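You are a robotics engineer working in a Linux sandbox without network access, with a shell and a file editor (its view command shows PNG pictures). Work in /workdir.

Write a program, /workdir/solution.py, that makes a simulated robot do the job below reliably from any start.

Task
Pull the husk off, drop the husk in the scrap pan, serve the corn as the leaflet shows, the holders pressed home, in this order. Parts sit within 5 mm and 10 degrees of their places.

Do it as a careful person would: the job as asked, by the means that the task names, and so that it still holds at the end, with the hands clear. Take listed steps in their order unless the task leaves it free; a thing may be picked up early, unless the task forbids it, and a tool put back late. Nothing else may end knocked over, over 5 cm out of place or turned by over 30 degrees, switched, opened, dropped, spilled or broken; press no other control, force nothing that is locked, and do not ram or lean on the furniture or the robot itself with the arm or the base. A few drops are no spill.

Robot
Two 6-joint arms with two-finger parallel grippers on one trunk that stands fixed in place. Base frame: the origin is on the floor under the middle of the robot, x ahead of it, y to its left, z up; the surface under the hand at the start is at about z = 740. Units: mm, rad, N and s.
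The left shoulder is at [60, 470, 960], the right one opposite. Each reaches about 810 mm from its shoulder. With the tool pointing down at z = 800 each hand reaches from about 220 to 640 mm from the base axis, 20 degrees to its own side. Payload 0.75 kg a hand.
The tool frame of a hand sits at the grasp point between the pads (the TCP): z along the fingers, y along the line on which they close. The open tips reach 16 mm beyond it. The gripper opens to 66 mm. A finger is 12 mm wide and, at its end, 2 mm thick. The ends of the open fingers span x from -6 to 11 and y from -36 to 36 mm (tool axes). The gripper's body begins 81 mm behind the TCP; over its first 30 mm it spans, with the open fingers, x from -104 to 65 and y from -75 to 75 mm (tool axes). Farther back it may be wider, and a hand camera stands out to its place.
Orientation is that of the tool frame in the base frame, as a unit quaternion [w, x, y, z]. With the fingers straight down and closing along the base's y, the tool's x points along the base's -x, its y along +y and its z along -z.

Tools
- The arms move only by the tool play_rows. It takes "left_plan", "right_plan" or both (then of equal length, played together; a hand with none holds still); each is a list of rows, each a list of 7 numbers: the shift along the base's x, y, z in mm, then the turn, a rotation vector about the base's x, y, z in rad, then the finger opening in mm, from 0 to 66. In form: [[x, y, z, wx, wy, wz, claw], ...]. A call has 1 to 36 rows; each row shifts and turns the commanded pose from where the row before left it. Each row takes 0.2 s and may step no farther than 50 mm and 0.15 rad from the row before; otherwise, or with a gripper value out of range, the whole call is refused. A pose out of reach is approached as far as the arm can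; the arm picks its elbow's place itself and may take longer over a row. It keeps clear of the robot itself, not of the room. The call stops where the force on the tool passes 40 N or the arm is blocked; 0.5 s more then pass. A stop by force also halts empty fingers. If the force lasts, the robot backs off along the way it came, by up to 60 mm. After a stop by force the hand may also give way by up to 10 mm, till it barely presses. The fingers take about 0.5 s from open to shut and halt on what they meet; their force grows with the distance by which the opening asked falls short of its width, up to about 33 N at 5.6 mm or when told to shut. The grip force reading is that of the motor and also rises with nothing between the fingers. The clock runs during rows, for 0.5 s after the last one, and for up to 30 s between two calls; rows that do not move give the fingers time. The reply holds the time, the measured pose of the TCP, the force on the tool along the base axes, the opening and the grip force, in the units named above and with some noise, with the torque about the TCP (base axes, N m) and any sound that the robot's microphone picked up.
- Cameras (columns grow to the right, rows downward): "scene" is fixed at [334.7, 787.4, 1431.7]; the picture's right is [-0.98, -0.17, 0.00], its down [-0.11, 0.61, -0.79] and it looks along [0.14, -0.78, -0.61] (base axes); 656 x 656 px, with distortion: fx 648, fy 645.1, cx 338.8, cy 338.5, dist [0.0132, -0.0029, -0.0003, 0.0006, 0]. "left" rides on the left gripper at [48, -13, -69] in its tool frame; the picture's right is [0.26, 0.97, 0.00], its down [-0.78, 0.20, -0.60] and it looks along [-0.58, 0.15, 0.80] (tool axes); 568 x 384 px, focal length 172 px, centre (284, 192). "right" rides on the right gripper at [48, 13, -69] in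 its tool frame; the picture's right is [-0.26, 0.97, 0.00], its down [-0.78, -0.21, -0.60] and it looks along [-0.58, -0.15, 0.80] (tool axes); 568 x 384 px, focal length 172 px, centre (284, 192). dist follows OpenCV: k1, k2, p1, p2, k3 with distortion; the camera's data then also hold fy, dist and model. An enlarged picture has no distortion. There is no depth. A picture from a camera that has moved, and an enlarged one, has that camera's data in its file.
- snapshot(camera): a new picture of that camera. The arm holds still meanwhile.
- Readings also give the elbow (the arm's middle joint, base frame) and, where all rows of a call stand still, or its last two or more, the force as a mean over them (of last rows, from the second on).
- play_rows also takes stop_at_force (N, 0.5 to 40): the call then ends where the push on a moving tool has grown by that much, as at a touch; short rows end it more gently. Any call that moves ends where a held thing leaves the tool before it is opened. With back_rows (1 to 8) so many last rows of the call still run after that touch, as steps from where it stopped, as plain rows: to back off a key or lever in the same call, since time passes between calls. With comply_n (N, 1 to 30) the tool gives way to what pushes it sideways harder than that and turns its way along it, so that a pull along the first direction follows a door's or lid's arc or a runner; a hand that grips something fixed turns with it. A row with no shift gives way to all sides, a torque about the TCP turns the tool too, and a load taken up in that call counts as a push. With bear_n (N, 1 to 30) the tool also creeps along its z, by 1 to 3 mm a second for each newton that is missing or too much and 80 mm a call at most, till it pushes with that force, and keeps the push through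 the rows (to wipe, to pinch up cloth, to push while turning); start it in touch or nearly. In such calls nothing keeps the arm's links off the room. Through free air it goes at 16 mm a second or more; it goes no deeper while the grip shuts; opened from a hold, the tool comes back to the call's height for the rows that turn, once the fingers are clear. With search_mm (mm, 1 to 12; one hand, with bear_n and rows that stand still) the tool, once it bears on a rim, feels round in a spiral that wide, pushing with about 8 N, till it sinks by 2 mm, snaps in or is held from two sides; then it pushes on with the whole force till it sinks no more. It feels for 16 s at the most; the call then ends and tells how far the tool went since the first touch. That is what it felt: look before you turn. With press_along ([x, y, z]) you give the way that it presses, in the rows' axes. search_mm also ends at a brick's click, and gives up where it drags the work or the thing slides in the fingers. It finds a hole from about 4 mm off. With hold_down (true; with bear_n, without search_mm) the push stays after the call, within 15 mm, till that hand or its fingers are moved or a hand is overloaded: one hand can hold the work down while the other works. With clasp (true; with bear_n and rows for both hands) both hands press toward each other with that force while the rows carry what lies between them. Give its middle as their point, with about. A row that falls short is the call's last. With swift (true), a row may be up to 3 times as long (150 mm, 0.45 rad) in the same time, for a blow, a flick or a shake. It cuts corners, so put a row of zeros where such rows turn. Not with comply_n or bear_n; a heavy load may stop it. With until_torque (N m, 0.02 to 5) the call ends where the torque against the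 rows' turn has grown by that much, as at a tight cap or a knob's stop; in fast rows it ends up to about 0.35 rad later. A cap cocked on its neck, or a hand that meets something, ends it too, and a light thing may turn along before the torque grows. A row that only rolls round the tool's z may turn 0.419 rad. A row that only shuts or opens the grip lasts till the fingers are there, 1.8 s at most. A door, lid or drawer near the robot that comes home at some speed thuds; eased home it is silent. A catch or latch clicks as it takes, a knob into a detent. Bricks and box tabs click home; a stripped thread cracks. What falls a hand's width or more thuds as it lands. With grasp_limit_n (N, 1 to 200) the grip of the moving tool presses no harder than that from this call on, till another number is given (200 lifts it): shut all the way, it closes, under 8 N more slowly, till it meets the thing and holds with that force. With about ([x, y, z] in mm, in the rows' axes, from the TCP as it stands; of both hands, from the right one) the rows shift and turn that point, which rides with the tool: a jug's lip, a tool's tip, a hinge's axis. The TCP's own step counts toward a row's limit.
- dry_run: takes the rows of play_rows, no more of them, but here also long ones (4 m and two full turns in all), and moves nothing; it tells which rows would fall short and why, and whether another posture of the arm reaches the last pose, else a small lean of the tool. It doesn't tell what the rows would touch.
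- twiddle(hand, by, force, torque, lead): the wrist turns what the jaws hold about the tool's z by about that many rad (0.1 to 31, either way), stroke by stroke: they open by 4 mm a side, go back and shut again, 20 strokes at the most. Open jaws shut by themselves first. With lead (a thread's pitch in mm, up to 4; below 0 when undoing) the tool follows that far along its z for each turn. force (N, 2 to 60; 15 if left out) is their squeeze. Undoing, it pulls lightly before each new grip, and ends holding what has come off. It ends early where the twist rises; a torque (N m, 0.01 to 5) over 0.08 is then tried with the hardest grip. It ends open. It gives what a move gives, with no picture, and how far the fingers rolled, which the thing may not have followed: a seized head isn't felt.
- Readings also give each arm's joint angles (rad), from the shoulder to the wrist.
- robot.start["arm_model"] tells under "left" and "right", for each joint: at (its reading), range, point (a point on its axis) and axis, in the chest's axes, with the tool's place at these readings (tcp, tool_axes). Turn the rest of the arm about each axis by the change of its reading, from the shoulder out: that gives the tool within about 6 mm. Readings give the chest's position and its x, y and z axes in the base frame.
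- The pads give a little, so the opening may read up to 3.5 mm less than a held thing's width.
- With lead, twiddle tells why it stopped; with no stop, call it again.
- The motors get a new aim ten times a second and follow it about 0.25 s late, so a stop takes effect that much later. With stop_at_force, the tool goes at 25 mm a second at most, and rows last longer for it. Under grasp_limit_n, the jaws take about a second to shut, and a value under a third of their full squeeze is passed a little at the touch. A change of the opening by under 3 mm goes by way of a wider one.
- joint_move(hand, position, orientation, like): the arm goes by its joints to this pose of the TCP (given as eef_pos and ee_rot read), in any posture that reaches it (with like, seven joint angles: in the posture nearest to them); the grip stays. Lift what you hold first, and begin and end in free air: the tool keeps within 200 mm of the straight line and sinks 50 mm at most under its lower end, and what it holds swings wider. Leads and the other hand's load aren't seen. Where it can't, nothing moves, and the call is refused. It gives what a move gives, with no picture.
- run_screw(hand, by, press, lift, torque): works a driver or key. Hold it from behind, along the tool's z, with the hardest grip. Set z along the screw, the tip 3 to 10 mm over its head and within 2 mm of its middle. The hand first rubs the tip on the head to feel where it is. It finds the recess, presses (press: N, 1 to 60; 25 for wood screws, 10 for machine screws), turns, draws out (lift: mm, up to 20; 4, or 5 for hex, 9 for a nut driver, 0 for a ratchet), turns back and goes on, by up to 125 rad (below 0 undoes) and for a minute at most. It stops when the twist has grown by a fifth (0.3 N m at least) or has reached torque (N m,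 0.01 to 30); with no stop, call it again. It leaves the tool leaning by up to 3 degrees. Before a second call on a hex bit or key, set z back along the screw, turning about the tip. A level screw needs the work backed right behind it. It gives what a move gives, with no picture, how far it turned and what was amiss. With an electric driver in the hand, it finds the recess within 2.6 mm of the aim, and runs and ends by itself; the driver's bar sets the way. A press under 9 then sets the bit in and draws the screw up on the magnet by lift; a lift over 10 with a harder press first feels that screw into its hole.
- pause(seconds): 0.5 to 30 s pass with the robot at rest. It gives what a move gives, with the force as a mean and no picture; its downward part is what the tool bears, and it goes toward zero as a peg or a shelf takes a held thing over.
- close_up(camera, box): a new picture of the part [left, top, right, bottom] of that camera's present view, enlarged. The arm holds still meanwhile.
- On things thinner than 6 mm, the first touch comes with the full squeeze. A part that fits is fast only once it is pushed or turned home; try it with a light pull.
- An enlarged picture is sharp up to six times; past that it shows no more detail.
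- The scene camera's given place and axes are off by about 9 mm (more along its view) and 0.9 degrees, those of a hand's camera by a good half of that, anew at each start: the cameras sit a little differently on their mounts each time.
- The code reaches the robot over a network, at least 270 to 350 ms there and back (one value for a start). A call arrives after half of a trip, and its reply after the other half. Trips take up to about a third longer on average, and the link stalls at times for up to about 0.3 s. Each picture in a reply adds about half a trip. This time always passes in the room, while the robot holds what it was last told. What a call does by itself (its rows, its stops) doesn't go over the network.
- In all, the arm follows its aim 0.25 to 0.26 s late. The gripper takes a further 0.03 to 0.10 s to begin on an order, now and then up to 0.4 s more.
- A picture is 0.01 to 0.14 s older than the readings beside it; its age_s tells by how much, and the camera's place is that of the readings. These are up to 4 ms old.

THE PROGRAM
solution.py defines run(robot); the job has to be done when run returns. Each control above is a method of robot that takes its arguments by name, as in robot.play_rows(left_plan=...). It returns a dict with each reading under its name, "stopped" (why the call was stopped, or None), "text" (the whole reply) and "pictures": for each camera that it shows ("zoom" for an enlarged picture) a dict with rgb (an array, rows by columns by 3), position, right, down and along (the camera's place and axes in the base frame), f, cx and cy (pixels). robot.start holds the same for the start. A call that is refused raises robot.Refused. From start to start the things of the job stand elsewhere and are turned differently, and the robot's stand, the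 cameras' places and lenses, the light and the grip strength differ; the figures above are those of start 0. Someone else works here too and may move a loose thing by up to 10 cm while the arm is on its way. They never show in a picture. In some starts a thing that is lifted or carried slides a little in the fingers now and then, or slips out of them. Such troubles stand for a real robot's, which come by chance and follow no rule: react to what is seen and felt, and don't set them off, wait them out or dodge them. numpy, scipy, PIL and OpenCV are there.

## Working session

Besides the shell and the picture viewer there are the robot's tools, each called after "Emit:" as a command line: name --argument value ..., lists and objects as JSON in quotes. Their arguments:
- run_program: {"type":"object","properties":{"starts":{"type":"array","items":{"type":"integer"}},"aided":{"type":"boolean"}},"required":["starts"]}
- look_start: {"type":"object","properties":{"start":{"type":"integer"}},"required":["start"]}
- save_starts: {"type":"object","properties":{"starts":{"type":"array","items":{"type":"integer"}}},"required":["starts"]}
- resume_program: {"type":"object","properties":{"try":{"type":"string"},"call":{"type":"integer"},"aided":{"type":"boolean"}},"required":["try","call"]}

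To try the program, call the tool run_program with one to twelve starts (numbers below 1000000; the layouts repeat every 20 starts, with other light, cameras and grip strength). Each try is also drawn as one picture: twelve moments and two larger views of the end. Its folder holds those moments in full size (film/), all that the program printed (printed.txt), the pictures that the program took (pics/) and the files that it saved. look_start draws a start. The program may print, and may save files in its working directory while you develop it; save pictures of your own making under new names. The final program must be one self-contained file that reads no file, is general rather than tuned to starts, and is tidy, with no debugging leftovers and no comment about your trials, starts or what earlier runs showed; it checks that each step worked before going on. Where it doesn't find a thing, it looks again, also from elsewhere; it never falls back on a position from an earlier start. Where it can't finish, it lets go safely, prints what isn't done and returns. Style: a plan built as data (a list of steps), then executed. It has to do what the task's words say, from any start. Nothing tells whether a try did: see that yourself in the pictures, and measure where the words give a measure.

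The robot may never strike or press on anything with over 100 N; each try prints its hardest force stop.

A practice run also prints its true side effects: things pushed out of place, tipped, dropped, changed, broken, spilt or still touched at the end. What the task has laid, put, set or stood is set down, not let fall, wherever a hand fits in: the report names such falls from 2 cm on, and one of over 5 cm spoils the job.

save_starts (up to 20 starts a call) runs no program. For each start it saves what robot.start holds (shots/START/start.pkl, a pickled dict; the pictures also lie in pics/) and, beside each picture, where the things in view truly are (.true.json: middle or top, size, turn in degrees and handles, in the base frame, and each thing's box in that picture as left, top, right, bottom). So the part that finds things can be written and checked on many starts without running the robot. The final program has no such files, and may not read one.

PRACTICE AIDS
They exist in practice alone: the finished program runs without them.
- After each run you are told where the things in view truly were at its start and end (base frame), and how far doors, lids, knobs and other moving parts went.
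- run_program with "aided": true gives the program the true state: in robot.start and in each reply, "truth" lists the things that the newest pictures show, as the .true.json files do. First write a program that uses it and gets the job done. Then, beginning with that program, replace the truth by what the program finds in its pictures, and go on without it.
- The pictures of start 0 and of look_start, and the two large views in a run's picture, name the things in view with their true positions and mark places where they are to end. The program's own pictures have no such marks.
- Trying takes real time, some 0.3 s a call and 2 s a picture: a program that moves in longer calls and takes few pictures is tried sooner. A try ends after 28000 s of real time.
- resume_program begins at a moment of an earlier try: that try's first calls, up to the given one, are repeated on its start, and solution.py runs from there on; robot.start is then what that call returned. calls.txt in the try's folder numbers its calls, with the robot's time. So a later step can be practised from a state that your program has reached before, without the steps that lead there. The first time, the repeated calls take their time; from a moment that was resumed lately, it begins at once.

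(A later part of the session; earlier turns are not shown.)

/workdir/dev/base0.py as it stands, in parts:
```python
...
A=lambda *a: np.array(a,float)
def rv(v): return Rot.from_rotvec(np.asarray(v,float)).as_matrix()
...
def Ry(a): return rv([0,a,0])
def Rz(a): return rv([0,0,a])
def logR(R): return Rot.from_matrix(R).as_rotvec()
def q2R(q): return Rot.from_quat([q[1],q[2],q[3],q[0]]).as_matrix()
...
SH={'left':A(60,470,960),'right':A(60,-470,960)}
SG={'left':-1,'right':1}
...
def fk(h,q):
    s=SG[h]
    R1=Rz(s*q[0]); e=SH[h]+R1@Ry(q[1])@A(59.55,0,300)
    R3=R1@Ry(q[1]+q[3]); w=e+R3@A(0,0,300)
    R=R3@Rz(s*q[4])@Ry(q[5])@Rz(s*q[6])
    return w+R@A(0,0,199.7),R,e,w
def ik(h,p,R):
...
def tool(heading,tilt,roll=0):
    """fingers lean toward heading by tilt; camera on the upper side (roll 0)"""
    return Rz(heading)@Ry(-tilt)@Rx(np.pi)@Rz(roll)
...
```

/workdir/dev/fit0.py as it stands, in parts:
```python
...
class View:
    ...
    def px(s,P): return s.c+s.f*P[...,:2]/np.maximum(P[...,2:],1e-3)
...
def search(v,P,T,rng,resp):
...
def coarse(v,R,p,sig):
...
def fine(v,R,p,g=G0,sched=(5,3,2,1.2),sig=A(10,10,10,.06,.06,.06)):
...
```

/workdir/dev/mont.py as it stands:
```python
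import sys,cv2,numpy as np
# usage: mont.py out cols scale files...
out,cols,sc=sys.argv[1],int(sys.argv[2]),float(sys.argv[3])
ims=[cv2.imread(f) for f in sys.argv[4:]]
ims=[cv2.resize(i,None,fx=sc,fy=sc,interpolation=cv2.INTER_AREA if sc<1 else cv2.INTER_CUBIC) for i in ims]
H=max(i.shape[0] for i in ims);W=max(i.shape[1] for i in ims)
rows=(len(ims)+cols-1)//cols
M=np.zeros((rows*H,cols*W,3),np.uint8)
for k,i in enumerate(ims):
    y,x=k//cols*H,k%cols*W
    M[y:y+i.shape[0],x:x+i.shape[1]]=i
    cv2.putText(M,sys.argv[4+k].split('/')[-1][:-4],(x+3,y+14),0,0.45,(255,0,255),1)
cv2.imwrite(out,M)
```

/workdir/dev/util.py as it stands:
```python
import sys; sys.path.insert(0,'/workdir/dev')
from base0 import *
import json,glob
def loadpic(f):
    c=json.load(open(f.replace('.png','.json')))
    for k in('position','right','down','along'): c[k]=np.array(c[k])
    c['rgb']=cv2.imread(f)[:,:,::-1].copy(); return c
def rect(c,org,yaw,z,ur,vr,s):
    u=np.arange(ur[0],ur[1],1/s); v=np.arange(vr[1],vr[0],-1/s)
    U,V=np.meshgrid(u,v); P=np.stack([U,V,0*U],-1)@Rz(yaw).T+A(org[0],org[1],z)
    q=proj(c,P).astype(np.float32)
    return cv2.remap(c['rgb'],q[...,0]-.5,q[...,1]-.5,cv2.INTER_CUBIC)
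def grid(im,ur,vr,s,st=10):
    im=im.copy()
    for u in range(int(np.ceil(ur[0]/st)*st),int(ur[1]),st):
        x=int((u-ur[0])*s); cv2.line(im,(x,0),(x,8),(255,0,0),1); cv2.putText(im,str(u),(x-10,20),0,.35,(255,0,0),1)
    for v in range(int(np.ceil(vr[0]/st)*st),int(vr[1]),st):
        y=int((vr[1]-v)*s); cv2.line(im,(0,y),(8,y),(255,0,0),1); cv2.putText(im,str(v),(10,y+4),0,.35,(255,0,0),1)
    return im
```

Emit:
run_program --starts '[0,1,2,3]'

```text
start 0: the program ran to its end; ended at 198 s after 146 calls; force stops 0; side effects: none; picture: runs/006_start0/film.png
truly, at the start (base frame, mm): husk middle [330.0, 315.0, 778.0], turned -91.0 degrees; scrap pan inside top [529.0, -292.0, 744.0], turned 90.0 degrees; corn server middle [456.0, -31.0, 749.0], turned -87.0 degrees; trimmed cob middle [330.0, 248.0, 778.0], turned 91.0 degrees; trimmed cob middle [407.0, 257.0, 774.0], turned -95.0 degrees; trimmed cob middle [484.0, 257.0, 774.0], turned -95.0 degrees; trimmed cob middle [561.0, 257.0, 774.0], turned -96.0 degrees; butter crock middle [373.0, -386.0, 770.0], turned -94.0 degrees; corn holder middle [364.0, -182.0, 786.0], turned -94.0 degrees; corn holder middle [360.0, -228.0, 786.0], turned -94.0 degrees; corn holder middle [357.0, -274.0, 786.0], turned -94.0 degrees; corn holder middle [354.0, -319.0, 786.0], turned -94.0 degrees; corn holder middle [412.0, -185.0, 786.0], turned -94.0 degrees; corn holder middle [408.0, -231.0, 786.0], turned -94.0 degrees; corn holder middle [405.0, -277.0, 786.0], turned -94.0 degrees; corn holder middle [402.0, -323.0, 786.0], turned -94.0 degrees
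truly, at the end (base frame, mm): husk middle [330.0, 315.0, 778.0], turned -91.0 degrees; scrap pan inside top [529.0, -292.0, 744.0], turned 90.0 degrees; corn server middle [456.0, -31.0, 749.0], turned -87.0 degrees; trimmed cob middle [330.0, 248.0, 778.0], turned 91.0 degrees; trimmed cob middle [407.0, 257.0, 774.0], turned -95.0 degrees; trimmed cob middle [484.0, 257.0, 774.0], turned -95.0 degrees; trimmed cob middle [561.0, 257.0, 774.0], turned -96.0 degrees; butter crock middle [373.0, -386.0, 770.0], turned -94.0 degrees; corn holder middle [364.0, -182.0, 786.0], turned -94.0 degrees; corn holder middle [357.0, -274.0, 786.0], turned -94.0 degrees; corn holder middle [354.0, -319.0, 786.0], turned -94.0 degrees; corn holder middle [412.0, -185.0, 786.0], turned -94.0 degrees; corn holder middle [408.0, -231.0, 786.0], turned -94.0 degrees; corn holder middle [405.0, -277.0, 786.0], turned -94.0 degrees; corn holder middle [402.0, -323.0, 786.0], turned -94.0 degrees; scrap pan middle [529.0, -292.0, 765.0], turned -90.0 degrees
2.1
3.9

start 1: the program ran to its end; ended at 203 s after 146 calls; force stops 0; side effects: none; picture: runs/006_start1/film.png
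truly, at the start (base frame, mm): husk middle [336.0, 329.0, 778.0], turned -96.0 degrees; scrap pan inside top [527.0, -286.0, 744.0], turned 80.0 degrees; corn server middle [455.0, 10.0, 749.0], turned -94.0 degrees; trimmed cob middle [330.0, 262.0, 778.0], turned 86.0 degrees; trimmed cob middle [408.0, 265.0, 774.0], turned -100.0 degrees; trimmed cob middle [484.0, 258.0, 774.0], turned -100.0 degrees; trimmed cob middle [561.0, 252.0, 774.0], turned -100.0 degrees; butter crock middle [354.0, -389.0, 770.0], turned -93.0 degrees; corn holder middle [341.0, -185.0, 786.0], turned -93.0 degrees; corn holder middle [339.0, -231.0, 786.0], turned -93.0 degrees; corn holder middle [336.0, -277.0, 786.0], turned -93.0 degrees; corn holder middle [334.0, -323.0, 786.0], turned -93.0 degrees; corn holder middle [389.0, -187.0, 786.0], turned -93.0 degrees; corn holder middle [387.0, -233.0, 786.0], turned -93.0 degrees; corn holder middle [384.0, -279.0, 786.0], turned -93.0 degrees; corn holder middle [382.0, -325.0, 786.0], turned -93.0 degrees
truly, at the end (base frame, mm): husk middle [336.0, 329.0, 778.0], turned -96.0 degrees; scrap pan inside top [527.0, -286.0, 744.0], turned 80.0 degrees; corn server middle [455.0, 10.0, 749.0], turned -94.0 degrees; trimmed cob middle [330.0, 262.0, 778.0], turned 86.0 degrees; trimmed cob middle [408.0, 265.0, 774.0], turned -100.0 degrees; trimmed cob middle [484.0, 258.0, 774.0], turned -100.0 degrees; trimmed cob middle [561.0, 252.0, 774.0], turned -100.0 degrees; butter crock middle [354.0, -389.0, 770.0], turned -93.0 degrees; corn holder middle [341.0, -185.0, 786.0], turned -93.0 degrees; corn holder middle [339.0, -231.0, 786.0], turned -93.0 degrees; corn holder middle [336.0, -277.0, 786.0], turned -93.0 degrees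; corn holder middle [334.0, -323.0, 786.0], turned -93.0 degrees; corn holder middle [389.0, -187.0, 786.0], turned -93.0 degrees; corn holder middle [387.0, -233.0, 786.0], turned -93.0 degrees; corn holder middle [384.0, -279.0, 786.0], turned -93.0 degrees; corn holder middle [382.0, -325.0, 786.0], turned -93.0 degrees
1.8
3.6

start 2: the program ran to its end; ended at 210 s after 146 calls; force stops 0; side effects: none; picture: runs/006_start2/film.png
truly, at the start (base frame, mm): husk middle [330.0, 315.0, 778.0], turned -91.0 degrees; scrap pan inside top [524.0, -285.0, 744.0], turned 92.0 degrees; corn server middle [433.0, 5.0, 749.0], turned -88.0 degrees; trimmed cob middle [330.0, 248.0, 778.0], turned 91.0 degrees; trimmed cob middle [407.0, 257.0, 774.0], turned -95.0 degrees; trimmed cob middle [484.0, 257.0, 774.0], turned -95.0 degrees; trimmed cob middle [561.0, 257.0, 774.0], turned -96.0 degrees; butter crock middle [368.0, -376.0, 770.0], turned -89.0 degrees; corn holder middle [340.0, -173.0, 786.0], turned -89.0 degrees; corn holder middle [341.0, -219.0, 786.0], turned -89.0 degrees; corn holder middle [341.0, -265.0, 786.0], turned -89.0 degrees; corn holder middle [342.0, -311.0, 786.0], turned -89.0 degrees; corn holder middle [388.0, -172.0, 786.0], turned -89.0 degrees; corn holder middle [389.0, -218.0, 786.0], turned -89.0 degrees; corn holder middle [389.0, -264.0, 786.0], turned -89.0 degrees; corn holder middle [390.0, -310.0, 786.0], turned -89.0 degrees
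truly, at the end (base frame, mm): husk middle [330.0, 315.0, 778.0], turned -91.0 degrees; scrap pan inside top [524.0, -285.0, 744.0], turned 92.0 degrees; corn server middle [433.0, 5.0, 749.0], turned -88.0 degrees; trimmed cob middle [330.0, 248.0, 778.0], turned 91.0 degrees; trimmed cob middle [407.0, 257.0, 774.0], turned -95.0 degrees; trimmed cob middle [484.0, 257.0, 774.0], turned -95.0 degrees; trimmed cob middle [561.0, 257.0, 774.0], turned -96.0 degrees; butter crock middle [368.0, -376.0, 770.0], turned -89.0 degrees; corn holder middle [340.0, -173.0, 786.0], turned -89.0 degrees; corn holder middle [341.0, -219.0, 786.0], turned -89.0 degrees; corn holder middle [341.0, -265.0, 786.0], turned -89.0 degrees; corn holder middle [342.0, -311.0, 786.0], turned -89.0 degrees; corn holder middle [388.0, -172.0, 786.0], turned -89.0 degrees; corn holder middle [389.0, -218.0, 786.0], turned -89.0 degrees; corn holder middle [389.0, -264.0, 786.0], turned -89.0 degrees; corn holder middle [390.0, -310.0, 786.0], turned -89.0 degrees
2.1
3.9

start 3: the program ran to its end; ended at 202 s after 146 calls; force stops 0; side effects: none; picture: runs/006_start3/film.png
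truly, at the start (base frame, mm): husk middle [330.0, 315.0, 778.0], turned -91.0 degrees; scrap pan inside top [530.0, -290.0, 744.0], turned 90.0 degrees; corn server middle [455.0, 18.0, 749.0], turned -100.0 degrees; trimmed cob middle [330.0, 248.0, 778.0], turned 91.0 degrees; trimmed cob middle [407.0, 257.0, 774.0], turned -95.0 degrees; trimmed cob middle [484.0, 257.0, 774.0], turned -95.0 degrees; trimmed cob middle [561.0, 257.0, 774.0], turned -96.0 degrees; butter crock middle [374.0, -391.0, 770.0], turned -94.0 degrees; corn holder middle [362.0, -187.0, 786.0], turned -94.0 degrees; corn holder middle [360.0, -233.0, 786.0], turned -94.0 degrees; corn holder middle [357.0, -278.0, 786.0], turned -94.0 degrees; corn holder middle [354.0, -324.0, 786.0], turned -94.0 degrees; corn holder middle [410.0, -190.0, 786.0], turned -94.0 degrees; corn holder middle [408.0, -236.0, 786.0], turned -94.0 degrees; corn holder middle [405.0, -281.0, 786.0], turned -94.0 degrees; corn holder middle [402.0, -327.0, 786.0], turned -94.0 degrees
truly, at the end (base frame, mm): husk middle [330.0, 315.0, 778.0], turned -91.0 degrees; scrap pan inside top [530.0, -290.0, 744.0], turned 90.0 degrees; corn server middle [455.0, 18.0, 749.0], turned -100.0 degrees; trimmed cob middle [330.0, 248.0, 778.0], turned 91.0 degrees; trimmed cob middle [407.0, 257.0, 774.0], turned -95.0 degrees; trimmed cob middle [484.0, 257.0, 774.0], turned -95.0 degrees; trimmed cob middle [561.0, 257.0, 774.0], turned -96.0 degrees; butter crock middle [374.0, -391.0, 770.0], turned -94.0 degrees; corn holder middle [362.0, -187.0, 786.0], turned -94.0 degrees; corn holder middle [360.0, -233.0, 786.0], turned -94.0 degrees; corn holder middle [357.0, -278.0, 786.0], turned -94.0 degrees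; corn holder middle [354.0, -324.0, 786.0], turned -94.0 degrees; corn holder middle [410.0, -190.0, 786.0], turned -94.0 degrees; corn holder middle [408.0, -236.0, 786.0], turned -94.0 degrees; corn holder middle [405.0, -281.0, 786.0], turned -94.0 degrees; corn holder middle [402.0, -327.0, 786.0], turned -94.0 degrees
1.9
3.7
```

```bash
cd /workdir/dev; cat > id2.py <<'E'
from util import *
np.set_printoptions(precision=0,suppress=True,linewidth=220)
J=[0,1,3,4,5,6]
for st in (0,1,2,3):
    log=pickle.load(open(f'../runs/006_start{st}/log.pkl','rb'))
    for hh in('left','right'):
        L=[(qc,A(*r[h+'_joint angles'])) for h,tag,qc,r in log if h==hh and tag[:2]=='id']
        for blk in(0,19):
            E=np.array([(qc-q)[J]*1e3*A(1,1,-1,1,1,1) for qc,q in L[blk:blk+19]])
            if st==0 and hh=='right' and blk==0: print(E.T)
            hi=E[[2,3,15,16]].mean(0); lo=E[[9,10]].mean(0)
            print(st,hh[0],blk,'half',((hi-lo)/2).round(1).tolist(),'mid',((hi+lo)/2*A(1,1,-1,1,1,1)).round(1).tolist(),'first',E[1]-hi,'creep',E[18]-E[16])
E
python3 id2.py
cat > t4.py <<'E'
from fit0 import *
np.set_printoptions(precision=1,suppress=True,linewidth=200)
g=pickle.load(open('obs2.pkl','rb'))[1]
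S={0:(456,-31,3),1:(455,10,-4),2:(433,5,2),3:(455,18,-10)}
obs=[]
for st in S:
    Rs=Rz(S[st][2]*D); ps=A(*S[st][:2],740)
    for h in('right','left'):
        sc=[]
        for k in range(14):
            d=pickle.load(open(f'../runs/006_start{st}/{h}{k}.pkl','rb')); v=View(d['pic'])
            R,p=Rs.T@v.R,Rs.T@(v.p-ps)
            R1,p1=coarse(v,R,p,A(12,12,12,.06,.06,.06))
            best=max((fine(v,R1,p1+A(du,0,dz),g) for du in(-8,0,8) for dz in(-6,0,6)),key=lambda a:a[1]['score'])
            (R2,p2),info=fine(v,*best[0],g,sched=(2,1.2))
            obs.append(dict(st=st,h=h,k=k,v=v,R=R2,p=p2,info=info,last=d['last'],R0=R,p0=p,Rs=Rs,ps=ps)); sc.append(round(info['score']/info['N'],2)); v.img=v.rgb=None
        print(st,h,np.array(sc)*100)
pickle.dump((obs,g),open('obs3.pkl','wb'))
E
python3 t4.py
```

```text
0 l 0 half [4.6, 12.1, 9.4, 7.0, 1.8, -0.8] mid [-0.1, -17.5, -9.3, -1.1, 1.0, 1.0] first [-3.  1.  3.  0.  4.  6.] creep [0. 0. 0. 0. 2. 0.]
0 l 19 half [5.4, 16.8, 12.7, 2.9, 5.5, 4.0] mid [0.1, -26.2, -7.4, 1.3, -1.6, 2.0] first [-3.  1.  8. -3.  5. 11.] creep [ 0.  0. -2.  0. -2.  0.]
[[  6.   4.   7.   8.  -2.  -2.  -6.  -2.  -4.  -3.  -3.   7.   5.   5.   6.   7.   8.   8.   8.]
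 [ -8.  -5.  -9.  -7. -17. -27. -30. -28. -28. -31. -29. -17.  -7.  -7.  -8.  -7.  -9.  -9.  -9.]
 [ 16.  17.  13.  16.   6.  -0.  -2.   1.  -1.  -2.   2.  12.  15.  15.  16.  14.  11.  11.  11.]
 [ -2.   5.   4.   2.   1.  -9.  -2.  -8.  -3.  -6.  -9.  -2.   6.   7.   7.   5.   2.   2.   2.]
 [ -8.   3.   0.   2.  -7.  -6.  -6.  -2.  -5.  -6.   0.   1.   1.   0.   0.  -3.  -3.  -3.  -3.]
 [  8.   4.   6.   9.  -1.   4.  -4.   4.  -5.  -2.   2.  10.   6.  -2.   3.   4.   7.   7.   7.]]
0 r 0 half [5.3, 11.0, 6.7, 5.4, 1.0, 3.2] mid [2.0, -18.7, -6.6, -1.7, -1.8, 3.5] first [-4.  3.  4.  2.  4. -2.] creep [0. 0. 0. 0. 0. 0.]
0 r 19 half [4.5, 17.6, 13.4, 3.6, 7.2, 4.0] mid [1.7, -26.4, -6.0, -0.5, -1.8, 4.0] first [-3. -1. -2.  3. -2. -1.] creep [ 0. -1. -2.  0.  0.  0.]
1 l 0 half [6.0, 11.3, 10.0, 4.1, 2.6, 4.4] mid [1.3, -18.9, -7.4, -0.9, -0.6, 4.6] first [-3.  2.  4. -2.  2.  2.] creep [ 0.  0. -2.  0.  0.  0.]
1 l 19 half [4.5, 13.9, 7.5, 4.5, 2.5, 2.0] mid [0.2, -24.6, -10.2, 2.4, 2.4, 2.5] first [-3. -1. -0. -1. -0.  2.] creep [ 0. -1.  0. -4.  0.  0.]
1 r 0 half [4.4, 11.0, 9.7, 2.5, 4.5, 0.6] mid [0.7, -17.2, -7.1, -0.1, -2.8, 2.3] first [-0.  2.  4. -1.  3.  5.] creep [ 0.  0. -2. -6.  2.  0.]
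1 r 19 half [4.1, 14.1, 8.0, 2.8, 3.1, 6.0] mid [0.4, -24.4, -9.7, -0.9, 1.0, 2.0] first [-5.  6. 11.  3.  4.  4.] creep [ 0.  0. -2.  0.  0.  0.]
2 l 0 half [3.1, 10.9, 5.6, 2.4, 2.3, 1.2] mid [-1.1, -18.8, -8.5, 0.3, 1.5, 3.0] first [-0. -2. -2.  1. -3. -1.] creep [-2.  0. -2.  0.  0. -2.]
2 l 19 half [4.0, 17.3, 11.1, 4.3, 3.5, 3.0] mid [0.2, -24.7, -11.8, 0.6, 2.4, 4.5] first [-2. -1. -1. -2. -2.  2.] creep [ 0.  0. -2.  0.  0.  0.]
2 r 0 half [4.8, 12.1, 9.1, 2.5, 5.0, 2.4] mid [1.5, -16.0, -7.5, 2.4, -4.3, 0.6] first [-3.  3. -2.  5. -7. -4.] creep [-1. -2. -2.  0. -2.  0.]
2 r 19 half [5.1, 13.0, 5.1, 5.5, -0.3, 2.4] mid [1.4, -24.5, -7.3, -0.1, -1.8, 4.3] first [-4.  2.  3. -3.  2.  2.] creep [0. 0. 0. 0. 0. 0.]
3 l 0 half [5.4, 11.4, 8.4, 2.4, 1.9, 2.6] mid [-0.3, -18.8, -7.8, 1.3, 0.6, 1.8] first [-1. -0.  1.  2.  1.  2.] creep [-2. -2. -1.  0.  2.  0.]
3 l 19 half [5.8, 14.3, 5.5, 3.6, 0.9, 5.6] mid [-0.5, -26.7, -5.2, 3.0, -0.7, 0.1] first [-2. -1.  2. -2. -3.  3.] creep [-2. -1. -2.  0.  0.  0.]
3 r 0 half [4.1, 12.3, 10.0, 2.8, 4.3, 4.1] mid [1.4, -17.9, -6.4, 0.2, -3.0, 1.8] first [-1.  1.  5. -3.  0.  2.] creep [0. 0. 0. 0. 0. 0.]
3 r 19 half [4.0, 14.4, 8.4, 2.3, 1.5, 5.4] mid [1.2, -27.1, -5.0, 3.6, -3.6, 1.3] first [-5.  4.  9. -1.  9.  3.] creep [ 0. -2. -2.  0.  0.  0.]
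0 right [70. 81. 62. 67. 71. 69. 64. 68. 69. 66. 68. 68. 66. 78.]
0 left [71. 53. 36. 46. 35. 39. 60. 53. 48. 63. 67. 55. 55. 65.]
1 right [74. 77. 73. 69. 67. 69. 68. 60. 61. 68. 64. 60. 64. 81.]
1 left [79. 73. 64. 71. 62. 62. 70. 78. 66. 69. 76. 68. 66. 65.]
2 right [72. 76. 64. 64. 70. 65. 48. 65. 65. 73. 74. 78. 84. 68.]
2 left [54. 43. 44. 43. 62. 71. 77. 63. 79. 78. 79. 73. 49. 64.]
3 right [76. 80. 75. 72. 71. 68. 73. 69. 71. 71. 69. 73. 65. 78.]
3 left [81. 76. 68. 78. 59. 61. 75. 78. 63. 79. 78. 70. 78. 76.]
```

```bash
cd /workdir/dev; cat >> fit0.py <<'E'
def gtau(h,q):
    """gravity torque per joint, N m, sign as the joint reads"""
    s=SG[h]; p,R,e,w=fk(h,q); R1=Rz(s*q[0]); R3=R1@Ry(q[1]+q[3]); R4=R3@Rz(s*q[4])
    hand=w+R@A(-8,0,85)
    def t(ax,o,ms): return sum(m*9.81e-3*np.cross(c-o,[0,0,-1])@ax for m,c in ms)
    H=[(.95,hand)]; F=H+[(.75,e+(w-e)*.6)]; U=F+[(.8,SH[h]+(e-SH[h])*.7)]
    return A(0,t(R1[:,1],SH[h],U),t(R1[:,1],e,F),t(s*R3[:,2],w,H),t(R4[:,1],w,H),t(s*R[:,2],w,H))
E
cat > t5.py <<'E'
from fit0 import *
np.set_printoptions(precision=2,suppress=True,linewidth=200)
obs,g=pickle.load(open('obs3.pkl','rb'))
J=[0,1,3,4,5,6]
for o in obs:
    o['q']=A(*o['last'][o['h']+'_joint angles']); o['tau']=gtau(o['h'],o['q']); o['fk']=fk(o['h'],o['q'])
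for mode in(0,1,2):
 for st in range(4):
  O=[o for o in obs if o['st']==st and o['info']['score']/o['info']['N']>.5]
  def res(x,full=False):
    out=[]
    for o in O:
        h=o['h']; y=x[3:27] if h=='right' else x[27:51]
        q=o['q']; p0,R0,_,_=o['fk']; q2=q.copy(); q2[J]+=(y[:6]+(mode>0)*y[12:18]*o['tau']+(mode>1)*y[18:24]*(np.tanh(o['tau']/.1)*A(0,0,0,1,1,1)+(q[J]-A(.8,.6,1.3,0,1,0))*A(1,0,0,0,0,0)))*D; p1,R1,_,_=fk(h,q2)
        v=o['v']; Rtc=R0.T@v.R; ptc=R0.T@(v.p-p0)
        Rc=R1@rv(y[9:12]*D)@Rtc; pc=p1+R1@(ptc+y[6:9])
        Rs=Rz(x[2]*D)@o['Rs']; ps=o['ps']+A(x[0],x[1],0)
        Rm=Rs@o['R']; pm=Rs@o['p']+ps
        out.append(np.r_[Rc@(Rm.T@(ps-pm))+pc-ps,logR(Rm@Rc.T)/D*3])
    if full: return np.array(out)/A(1,1,1,3,3,3)
    pri=np.r_[[1,1,1],np.tile([.2]*6+[.1]*3+[1]*3+[.5]*12,2)]
    return np.r_[np.concatenate(out),x*pri]
  x=least_squares(res,np.zeros(51),loss='soft_l1',max_nfev=25).x
  r=res(x,True)
  print('mode',mode,'start',st,x[:3],'mad',np.median(np.abs(r),0)*1.5)
  if mode:
    for y in(x[3:27],x[27:]): print('   off',y[:6],'cam',y[6:9],y[9:12],'flex',y[13:18],*(['bl',y[[18,21,22,23]]] if mode>1 else []))
E
time python3 t5.py
```

```text
mode 0 start 0 [0.49 0.4  0.4 ] mad [0.21 0.35 0.51 0.23 0.14 0.1 ]
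mode 0 start 1 [-2.17 -0.37  0.77] mad [0.24 0.39 0.28 0.21 0.15 0.05]
mode 0 start 2 [0.19 7.07 1.02] mad [0.32 0.48 0.61 0.25 0.17 0.09]
mode 0 start 3 [-4.77 -0.53  0.71] mad [0.32 0.47 0.2  0.2  0.09 0.05]
mode 1 start 0 [0.27 0.41 0.52] mad [0.3  0.35 0.41 0.2  0.12 0.09]
   off [ 0.17 -0.36  1.1   0.07 -1.17  0.19] cam [ 1.44  0.13 -6.5 ] [ 0.4  -0.25  0.02] flex [ 0.02 -0.16 -0.18 -0.26 -0.02]
   off [ 1.02  0.28 -1.02 -2.75 -0.07  0.47] cam [ 2.96 -4.08 -9.16] [-0.04 -0.07  0.04] flex [-0.    0.2  -0.38 -1.8   0.03]
mode 1 start 1 [-1.22 -0.3   0.77] mad [0.19 0.37 0.26 0.21 0.11 0.06]
   off [ 0.23  0.53  0.37 -1.24  0.64 -0.34] cam [-1.69  5.34  3.96] [ 0.11  0.19 -0.08] flex [-0.01 -0.16 -0.31  0.27  0.01]
   off [-1.2   0.07  0.67  2.51  1.68  1.13] cam [-7.75  5.22  0.64] [ 0.01  0.26 -0.06] flex [ 0.02 -0.22 -0.38 -0.04  0.2 ]
mode 1 start 2 [0.11 5.53 1.01] mad [0.32 0.6  0.34 0.23 0.14 0.11]
   off [-0.33 -0.75  1.47  3.07 -1.97  1.04] cam [ 0.12  0.11 -3.42] [0.18 0.06 0.05] flex [ 0.06 -0.27  0.05 -0.59  0.05]
   off [-0.82  0.22  0.44 -0.49  2.43 -2.18] cam [  8.3    0.55 -17.35] [0.02 0.25 0.09] flex [ 0.02 -0.25 -0.17  0.47  0.37]
mode 1 start 3 [-4.05 -0.4   0.71] mad [0.37 0.4  0.25 0.17 0.09 0.05]
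   off [ 0.79  0.35  0.47 -2.5   1.19 -0.2 ] cam [ 11.1    4.15 -18.23] [-0.26 -0.12 -0.04] flex [ 0.01 -0.16 -0.16  0.58  0.01]
   off [-1.   -0.    0.47  2.07  1.85 -0.35] cam [-7.39 -0.99  5.73] [ 0.17 -0.2   0.03] flex [ 0.   -0.13 -0.11  0.01 -0.01]
mode 2 start 0 [0.19 0.27 0.53] mad [0.26 0.3  0.35 0.2  0.12 0.12]
   off [ 0.14 -0.61  1.51  0.07 -1.11  0.16] cam [ 1.38  0.11 -5.42] [ 0.4  -0.25  0.02] flex [ 0.03 -0.25 -0.2  -0.19 -0.  ] bl [ 0.23  0.    0.01 -0.04]
   off [ 1.04  0.39 -1.38 -2.77 -0.11  0.5 ] cam [ 3.03 -4.1  -9.75] [-0.03 -0.06  0.04] flex [-0.01  0.29 -0.23 -1.33  0.01] bl [-0.1  -0.06 -0.15  0.04]
mode 2 start 1 [-1.02 -0.22  0.78] mad [0.2  0.3  0.22 0.2  0.1  0.05]
   off [ 0.24  0.72  0.12 -1.24  0.56 -0.35] cam [-1.65  5.35  3.18] [ 0.12  0.18 -0.08] flex [-0.02 -0.12  0.01 -0.08  0.  ] bl [-0.15 -0.08  0.14  0.04]
   off [-1.21  0.15  0.29  2.51  1.68  1.12] cam [-7.74  5.21  0.34] [ 0.01  0.25 -0.06] flex [ 0.01 -0.14 -0.47  0.23  0.02] bl [-0.06  0.03 -0.08  0.1 ]
mode 2 start 2 [0.01 3.87 0.88] mad [0.26 0.46 0.34 0.22 0.12 0.09]
   off [-0.52 -2.16  3.09  3.07 -1.69  1.07] cam [-0.18  0.09  1.65] [0.17 0.06 0.05] flex [ 0.12 -0.54  0.26 -0.14  0.01] bl [ 0.99 -0.05 -0.04  0.09]
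   off [-0.69  0.83 -0.02 -0.48  2.36 -2.23] cam [  8.25   0.46 -19.06] [0.01 0.25 0.09] flex [-0.01 -0.24 -0.62  0.29  0.06] bl [-0.37  0.1   0.1   0.46]
mode 2 start 3 [-3.44 -0.35  0.69] mad [0.31 0.27 0.24 0.18 0.1  0.07]
   off [ 0.77  0.7   0.08 -2.5   1.1  -0.22] cam [ 11.19   4.16 -19.51] [-0.26 -0.13 -0.04] flex [-0.   -0.1  -0.05  0.31  0.  ] bl [-0.25 -0.03  0.08  0.03]
   off [-1.04  0.29  0.21  2.07  1.82 -0.4 ] cam [-7.38 -0.99  4.87] [ 0.18 -0.18  0.04] flex [-0.01 -0.1   0.04 -0.25  0.01] bl [-0.15 -0.07  0.06 -0.01]
real	0m30.:00s
user	0m52.638s
sys	0m0.032s
```

```bash
cd /workdir; python3 dev/mont.py dev/m1.png 3 1 runs/006_start1/rightf{66,40,17}.png runs/006_start3/rightf{66,40,17}.png runs/006_start2/leftf{66,40,17}.png
```

```text
(no output)
```

View /workdir/dev/m1.png

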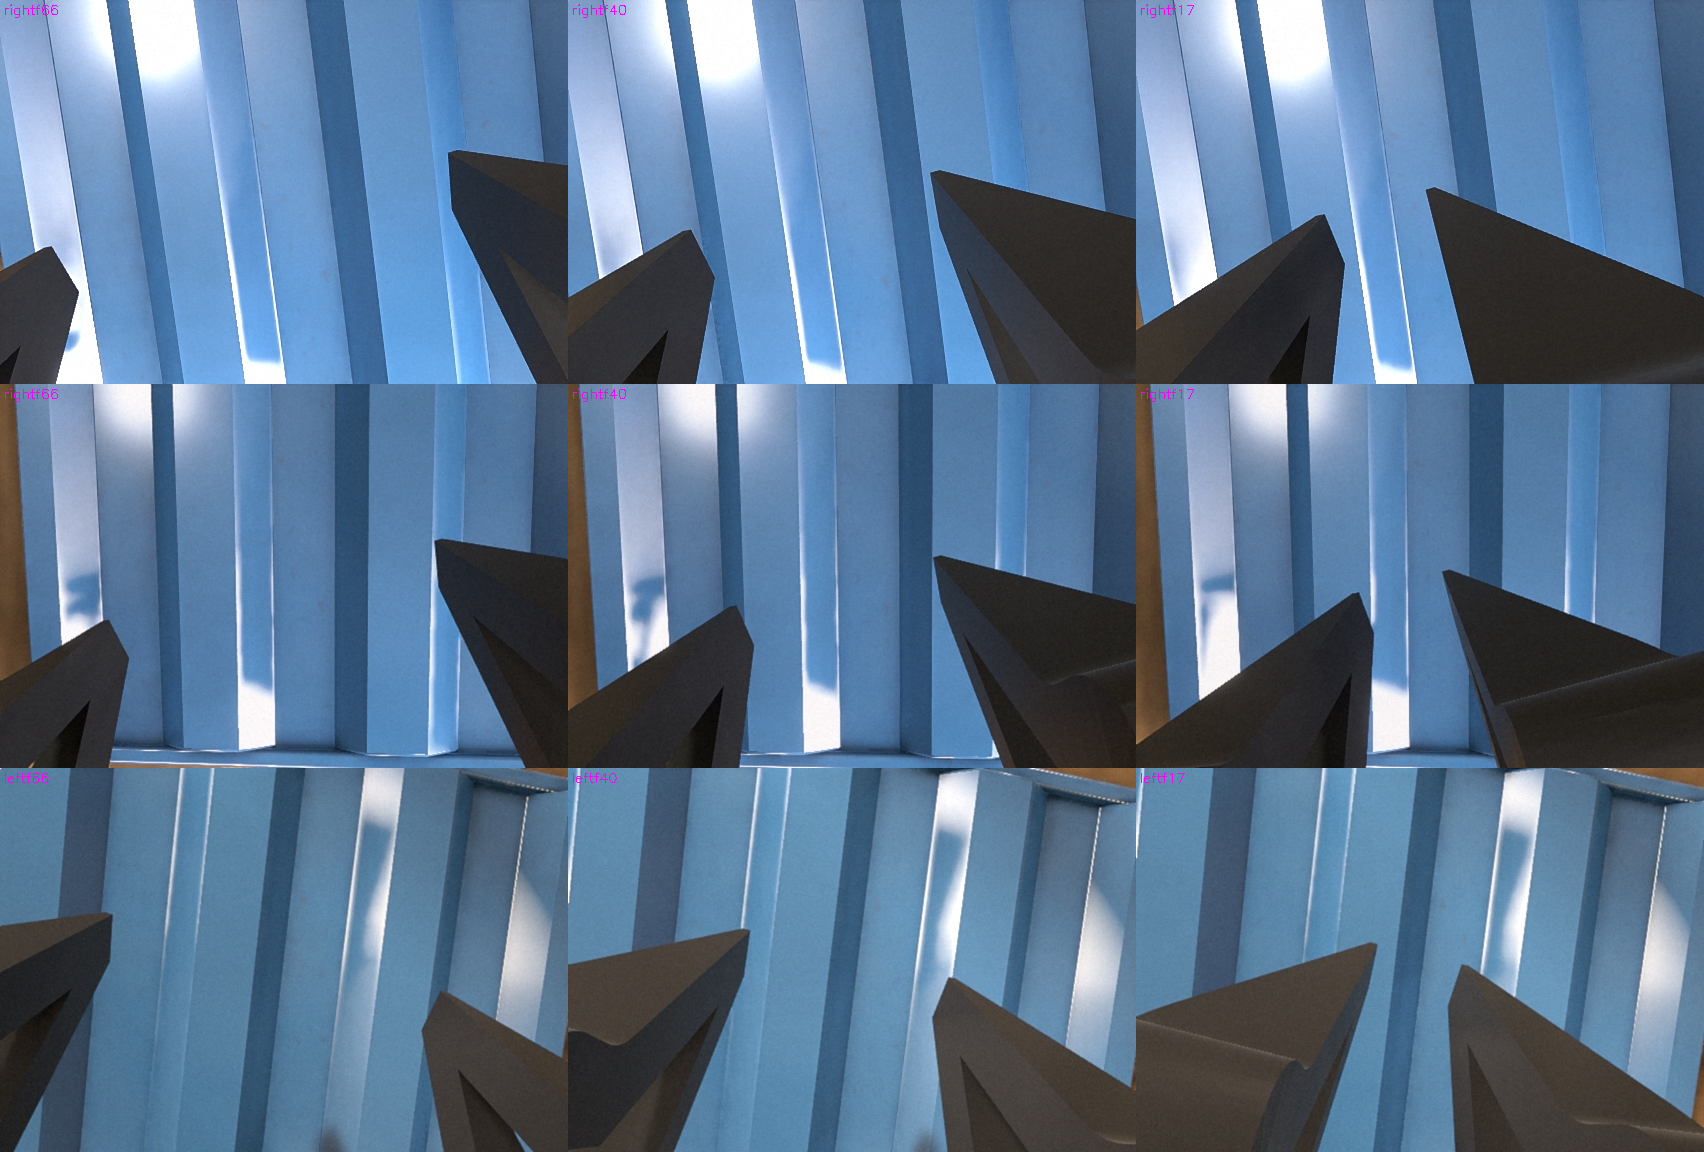

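```bash
cd /workdir/dev; cat > t6.py <<'E'
from fit0 import *
np.set_printoptions(precision=2,suppress=True,linewidth=200)
pri={(0,'right'):(1.44,.13,-6.5,.4,-.25,0),(0,'left'):(2.96,-4.08,-9,0,-.07,0),(1,'right'):(-1.69,5.34,4,.11,.19,-.08),(1,'left'):(-7.75,5.22,.6,0,.26,-.06),(2,'right'):(.12,.11,-3.4,.18,.06,.05),(2,'left'):(8.3,.55,-17,0,.25,.09),(3,'right'):(11.1,4.15,-18,-.26,-.12,0),(3,'left'):(-7.39,-1,5.7,.17,-.2,0)}
def fedges(F,w):
    xa,xb,y0,t0,kx,ky,kx2,ky2,sc=F; E=[]
    for s in(-1,1):
        y=s*(w/2*sc+y0)
        for a,d,ts in[((xb,y,16),(1,0,0),np.linspace(.1,.9,8)*(xa-xb)),((xa,y+s*t0,16),(kx,s*ky,-1),np.linspace(1,22,14)),((xb,y,16),(-kx2,s*ky2,-1),np.linspace(1,22,14))]:
            d=A(*d); E.append(np.hstack([A(*a)+ts[:,None]*d,np.tile(d/np.linalg.norm(d),(len(ts),1))]))
    return np.vstack(E)
def resp(pr):
    b=pr[...,2]; return np.abs(b[:,2:]-b[:,:-2])*(np.minimum(b[:,2:],b[:,:-2])<.62)
O=[]
for i,(st,h) in enumerate(pri):
    for w in(66,40,17):
        d=pickle.load(open(f'../runs/006_start{st}/{h}f{w}.pkl','rb')); v=View(d['pic']); r=d['reply'] if h+'_ee_rot' in d['reply'] else d['last']
        Rt=q2R(r[h+'_ee_rot']); O.append(dict(i=i,h=h,v=v,w=r[h+'_gripper_width'],Rtc=Rt.T@v.R,ptc=Rt.T@(v.p-r[h+'_eef_pos'])))
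for h in SH:
    Rm=Rot.from_matrix([o['Rtc'] for o in O if o['h']==h]).mean().as_matrix(); pm=np.mean([o['ptc'] for o in O if o['h']==h],0)
    print(h,pm,np.std([o['ptc'] for o in O if o['h']==h],0)); print(Rm.round(4).tolist(),[o['w'] for o in O][:6])
    for o in O:
        if o['h']==h: o['Rtc'],o['ptc']=Rm,pm
P0=np.array(list(pri.values())); x=np.r_[6,-5,0,1.5,.33,.4,.33,.0,1,P0.ravel()]
def cam(x,o): y=x[9+6*o['i']:][:6]; return rv(y[3:]*D)@o['Rtc'],o['ptc']+y[:3]
for px in(30,25,20,12,8,5,3,3):
    for o in O:
        R,p=cam(x,o); E=fedges(x[:9],o['w']); o['q'],o['n'],s=search(o['v'],(E[:,:3]-p)@R,E[:,3:]@R,px,resp); o['wt']=np.clip((s-.03)/.1,0,1)
        if o['w']<30: o['wt'][[*range(8),*range(22,36)] if o['h']=='left' else [*range(36,44),*range(58,72)]]=0
    def res(x):
        out=[((x[9:].reshape(-1,6)-P0)*A(1,1,.3,6,6,6)).ravel()]
        for o in O:
            R,p=cam(x,o); out.append(o['wt']*((o['v'].px((fedges(x[:9],o['w'])[:,:3]-p)@R)-o['q'])*o['n']).sum(1))
        return np.concatenate(out)
    s=least_squares(res,x,loss='cauchy',f_scale=px/3,max_nfev=8); x=s.x
print(x[:9].round(3).tolist(),np.median(np.abs(s.fun))); print(np.hstack([x[9:].reshape(-1,6),P0]))
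E
time python3 t6.py
```

```text
left [ 47.85 -12.55 -68.77] [1.11 0.41 1.56]
[[0.257, -0.7755, -0.5766], [0.9664, 0.2059, 0.1537], [-0.0004, -0.5968, 0.8024]] [66.0, 40.0, 17.0, 66.0, 40.0, 17.0]
right [ 47.3   12.53 -68.28] [1.31 0.21 1.9 ]
[[-0.2557, -0.7758, -0.5768], [0.9667, -0.2047, -0.1532], [0.0008, -0.5968, 0.8024]] [66.0, 40.0, 17.0, 66.0, 40.0, 17.0]
[7.886, -2.41, -0.002, 1.738, 0.199, 0.444, 0.346, 0.094, 1.037] 0.19900936974681716
[[  1.85   0.14  -7.21   0.34  -0.22  -0.38   1.44   0.13  -6.5    0.4   -0.25   0.  ]
 [  3.25  -5.12  -9.17   0.    -0.05  -0.89   2.96  -4.08  -9.     0.    -0.07   0.  ]
 [ -1.     5.43   3.75   0.04   0.17  -0.26  -1.69   5.34   4.     0.11   0.19  -0.08]
 [ -7.85   4.85   1.03   0.05   0.31   0.01  -7.75   5.22   0.6    0.     0.26  -0.06]
 [  0.31  -0.17  -4.15  -0.04   0.07   0.18   0.12   0.11  -3.4    0.18   0.06   0.05]
 [  6.87   0.19 -15.56  -0.09   0.19   0.55   8.3    0.55 -17.     0.     0.25   0.09]
 [  8.75   3.87 -14.65  -0.29  -0.14  -0.03  11.1    4.15 -18.    -0.26  -0.12   0.  ]
 [ -7.79  -1.37   5.31   0.3   -0.22  -0.29  -7.39  -1.     5.7    0.17  -0.2    0.  ]]
real	0m5.995s
user	0m9.366s
sys	0m0.056s
```

```bash
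cd /workdir/dev; python3 - <<'E'
from fit0 import *
np.set_printoptions(precision=2,suppress=True,linewidth=200)
for x,z in((330,880),(510,860)):
    print(gtau('right',ik('right',A(x,-140,z),tool(90*D,20*D))[0]+.02*A(1,1,0,-1,1,1,1)))
J=[0,1,3,4,5,6]
X=[];T=[];S=[]
for st in range(4):
    log=pickle.load(open(f'../runs/006_start{st}/log.pkl','rb'))
    for h,tag,qc,r in log:
        if tag=='pose': q=A(*r[h+'_joint angles']); X.append((qc-q)[J]*1e3); T.append(gtau(h,q))
X=np.array(X);T=np.array(T)
for j in range(1,6): print(j,np.polyfit(T[:,j],X[:,j],1),T[:,j].min(),T[:,j].max(),X[:,j].std())
for st in range(4):
  for h in SH:
    d=pickle.load(open(f'../runs/006_start{st}/{h}f66.pkl','rb')); v=View(d['pic']); r=d['last']; Rt=q2R(r[h+'_ee_rot']); print(st,h,Rt.T@(v.p-r[h+'_eef_pos']),list(d['reply'].keys()) if st==0 else '')
E
```

```text
[ 0.    6.5   3.52 -0.13  0.08 -0.  ]
[ 0.    9.33  3.95 -0.18  0.06 -0.  ]
1 [  5.94 -72.05] 6.934297498940996 10.438029212043645 14.184122963535867
2 [-10.84  34.4 ] 3.904472741608103 4.263445694605757 13.304151904203593
3 [-24.95  -1.16] -0.4351600632763668 0.517732211278341 7.823924560151114
4 [-19.9    1.07] -0.12980219733011578 0.3493176642306327 6.699344102460678
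5 [-22.63   5.42] -0.025325066746633085 0.04349867727494844 5.449268153512356
0 left [ 48.05 -13.08 -70.01] ['stopped', 'text', '3.15 times; it has an f, cx and cy of its own']
0 right [ 47.82  12.21 -69.55] ['stopped', 'text', '3.15 times; it has an f, cx and cy of its own']
1 left [ 48.97 -12.78 -69.26] 
1 right [ 48.31  12.69 -69.29] 
2 left [ 45.92 -12.26 -66.18] 
2 right [ 48.04  12.8  -69.32] 
3 left [ 48.67 -11.96 -69.67] 
3 right [ 45.    12.42 -65.08] 
```

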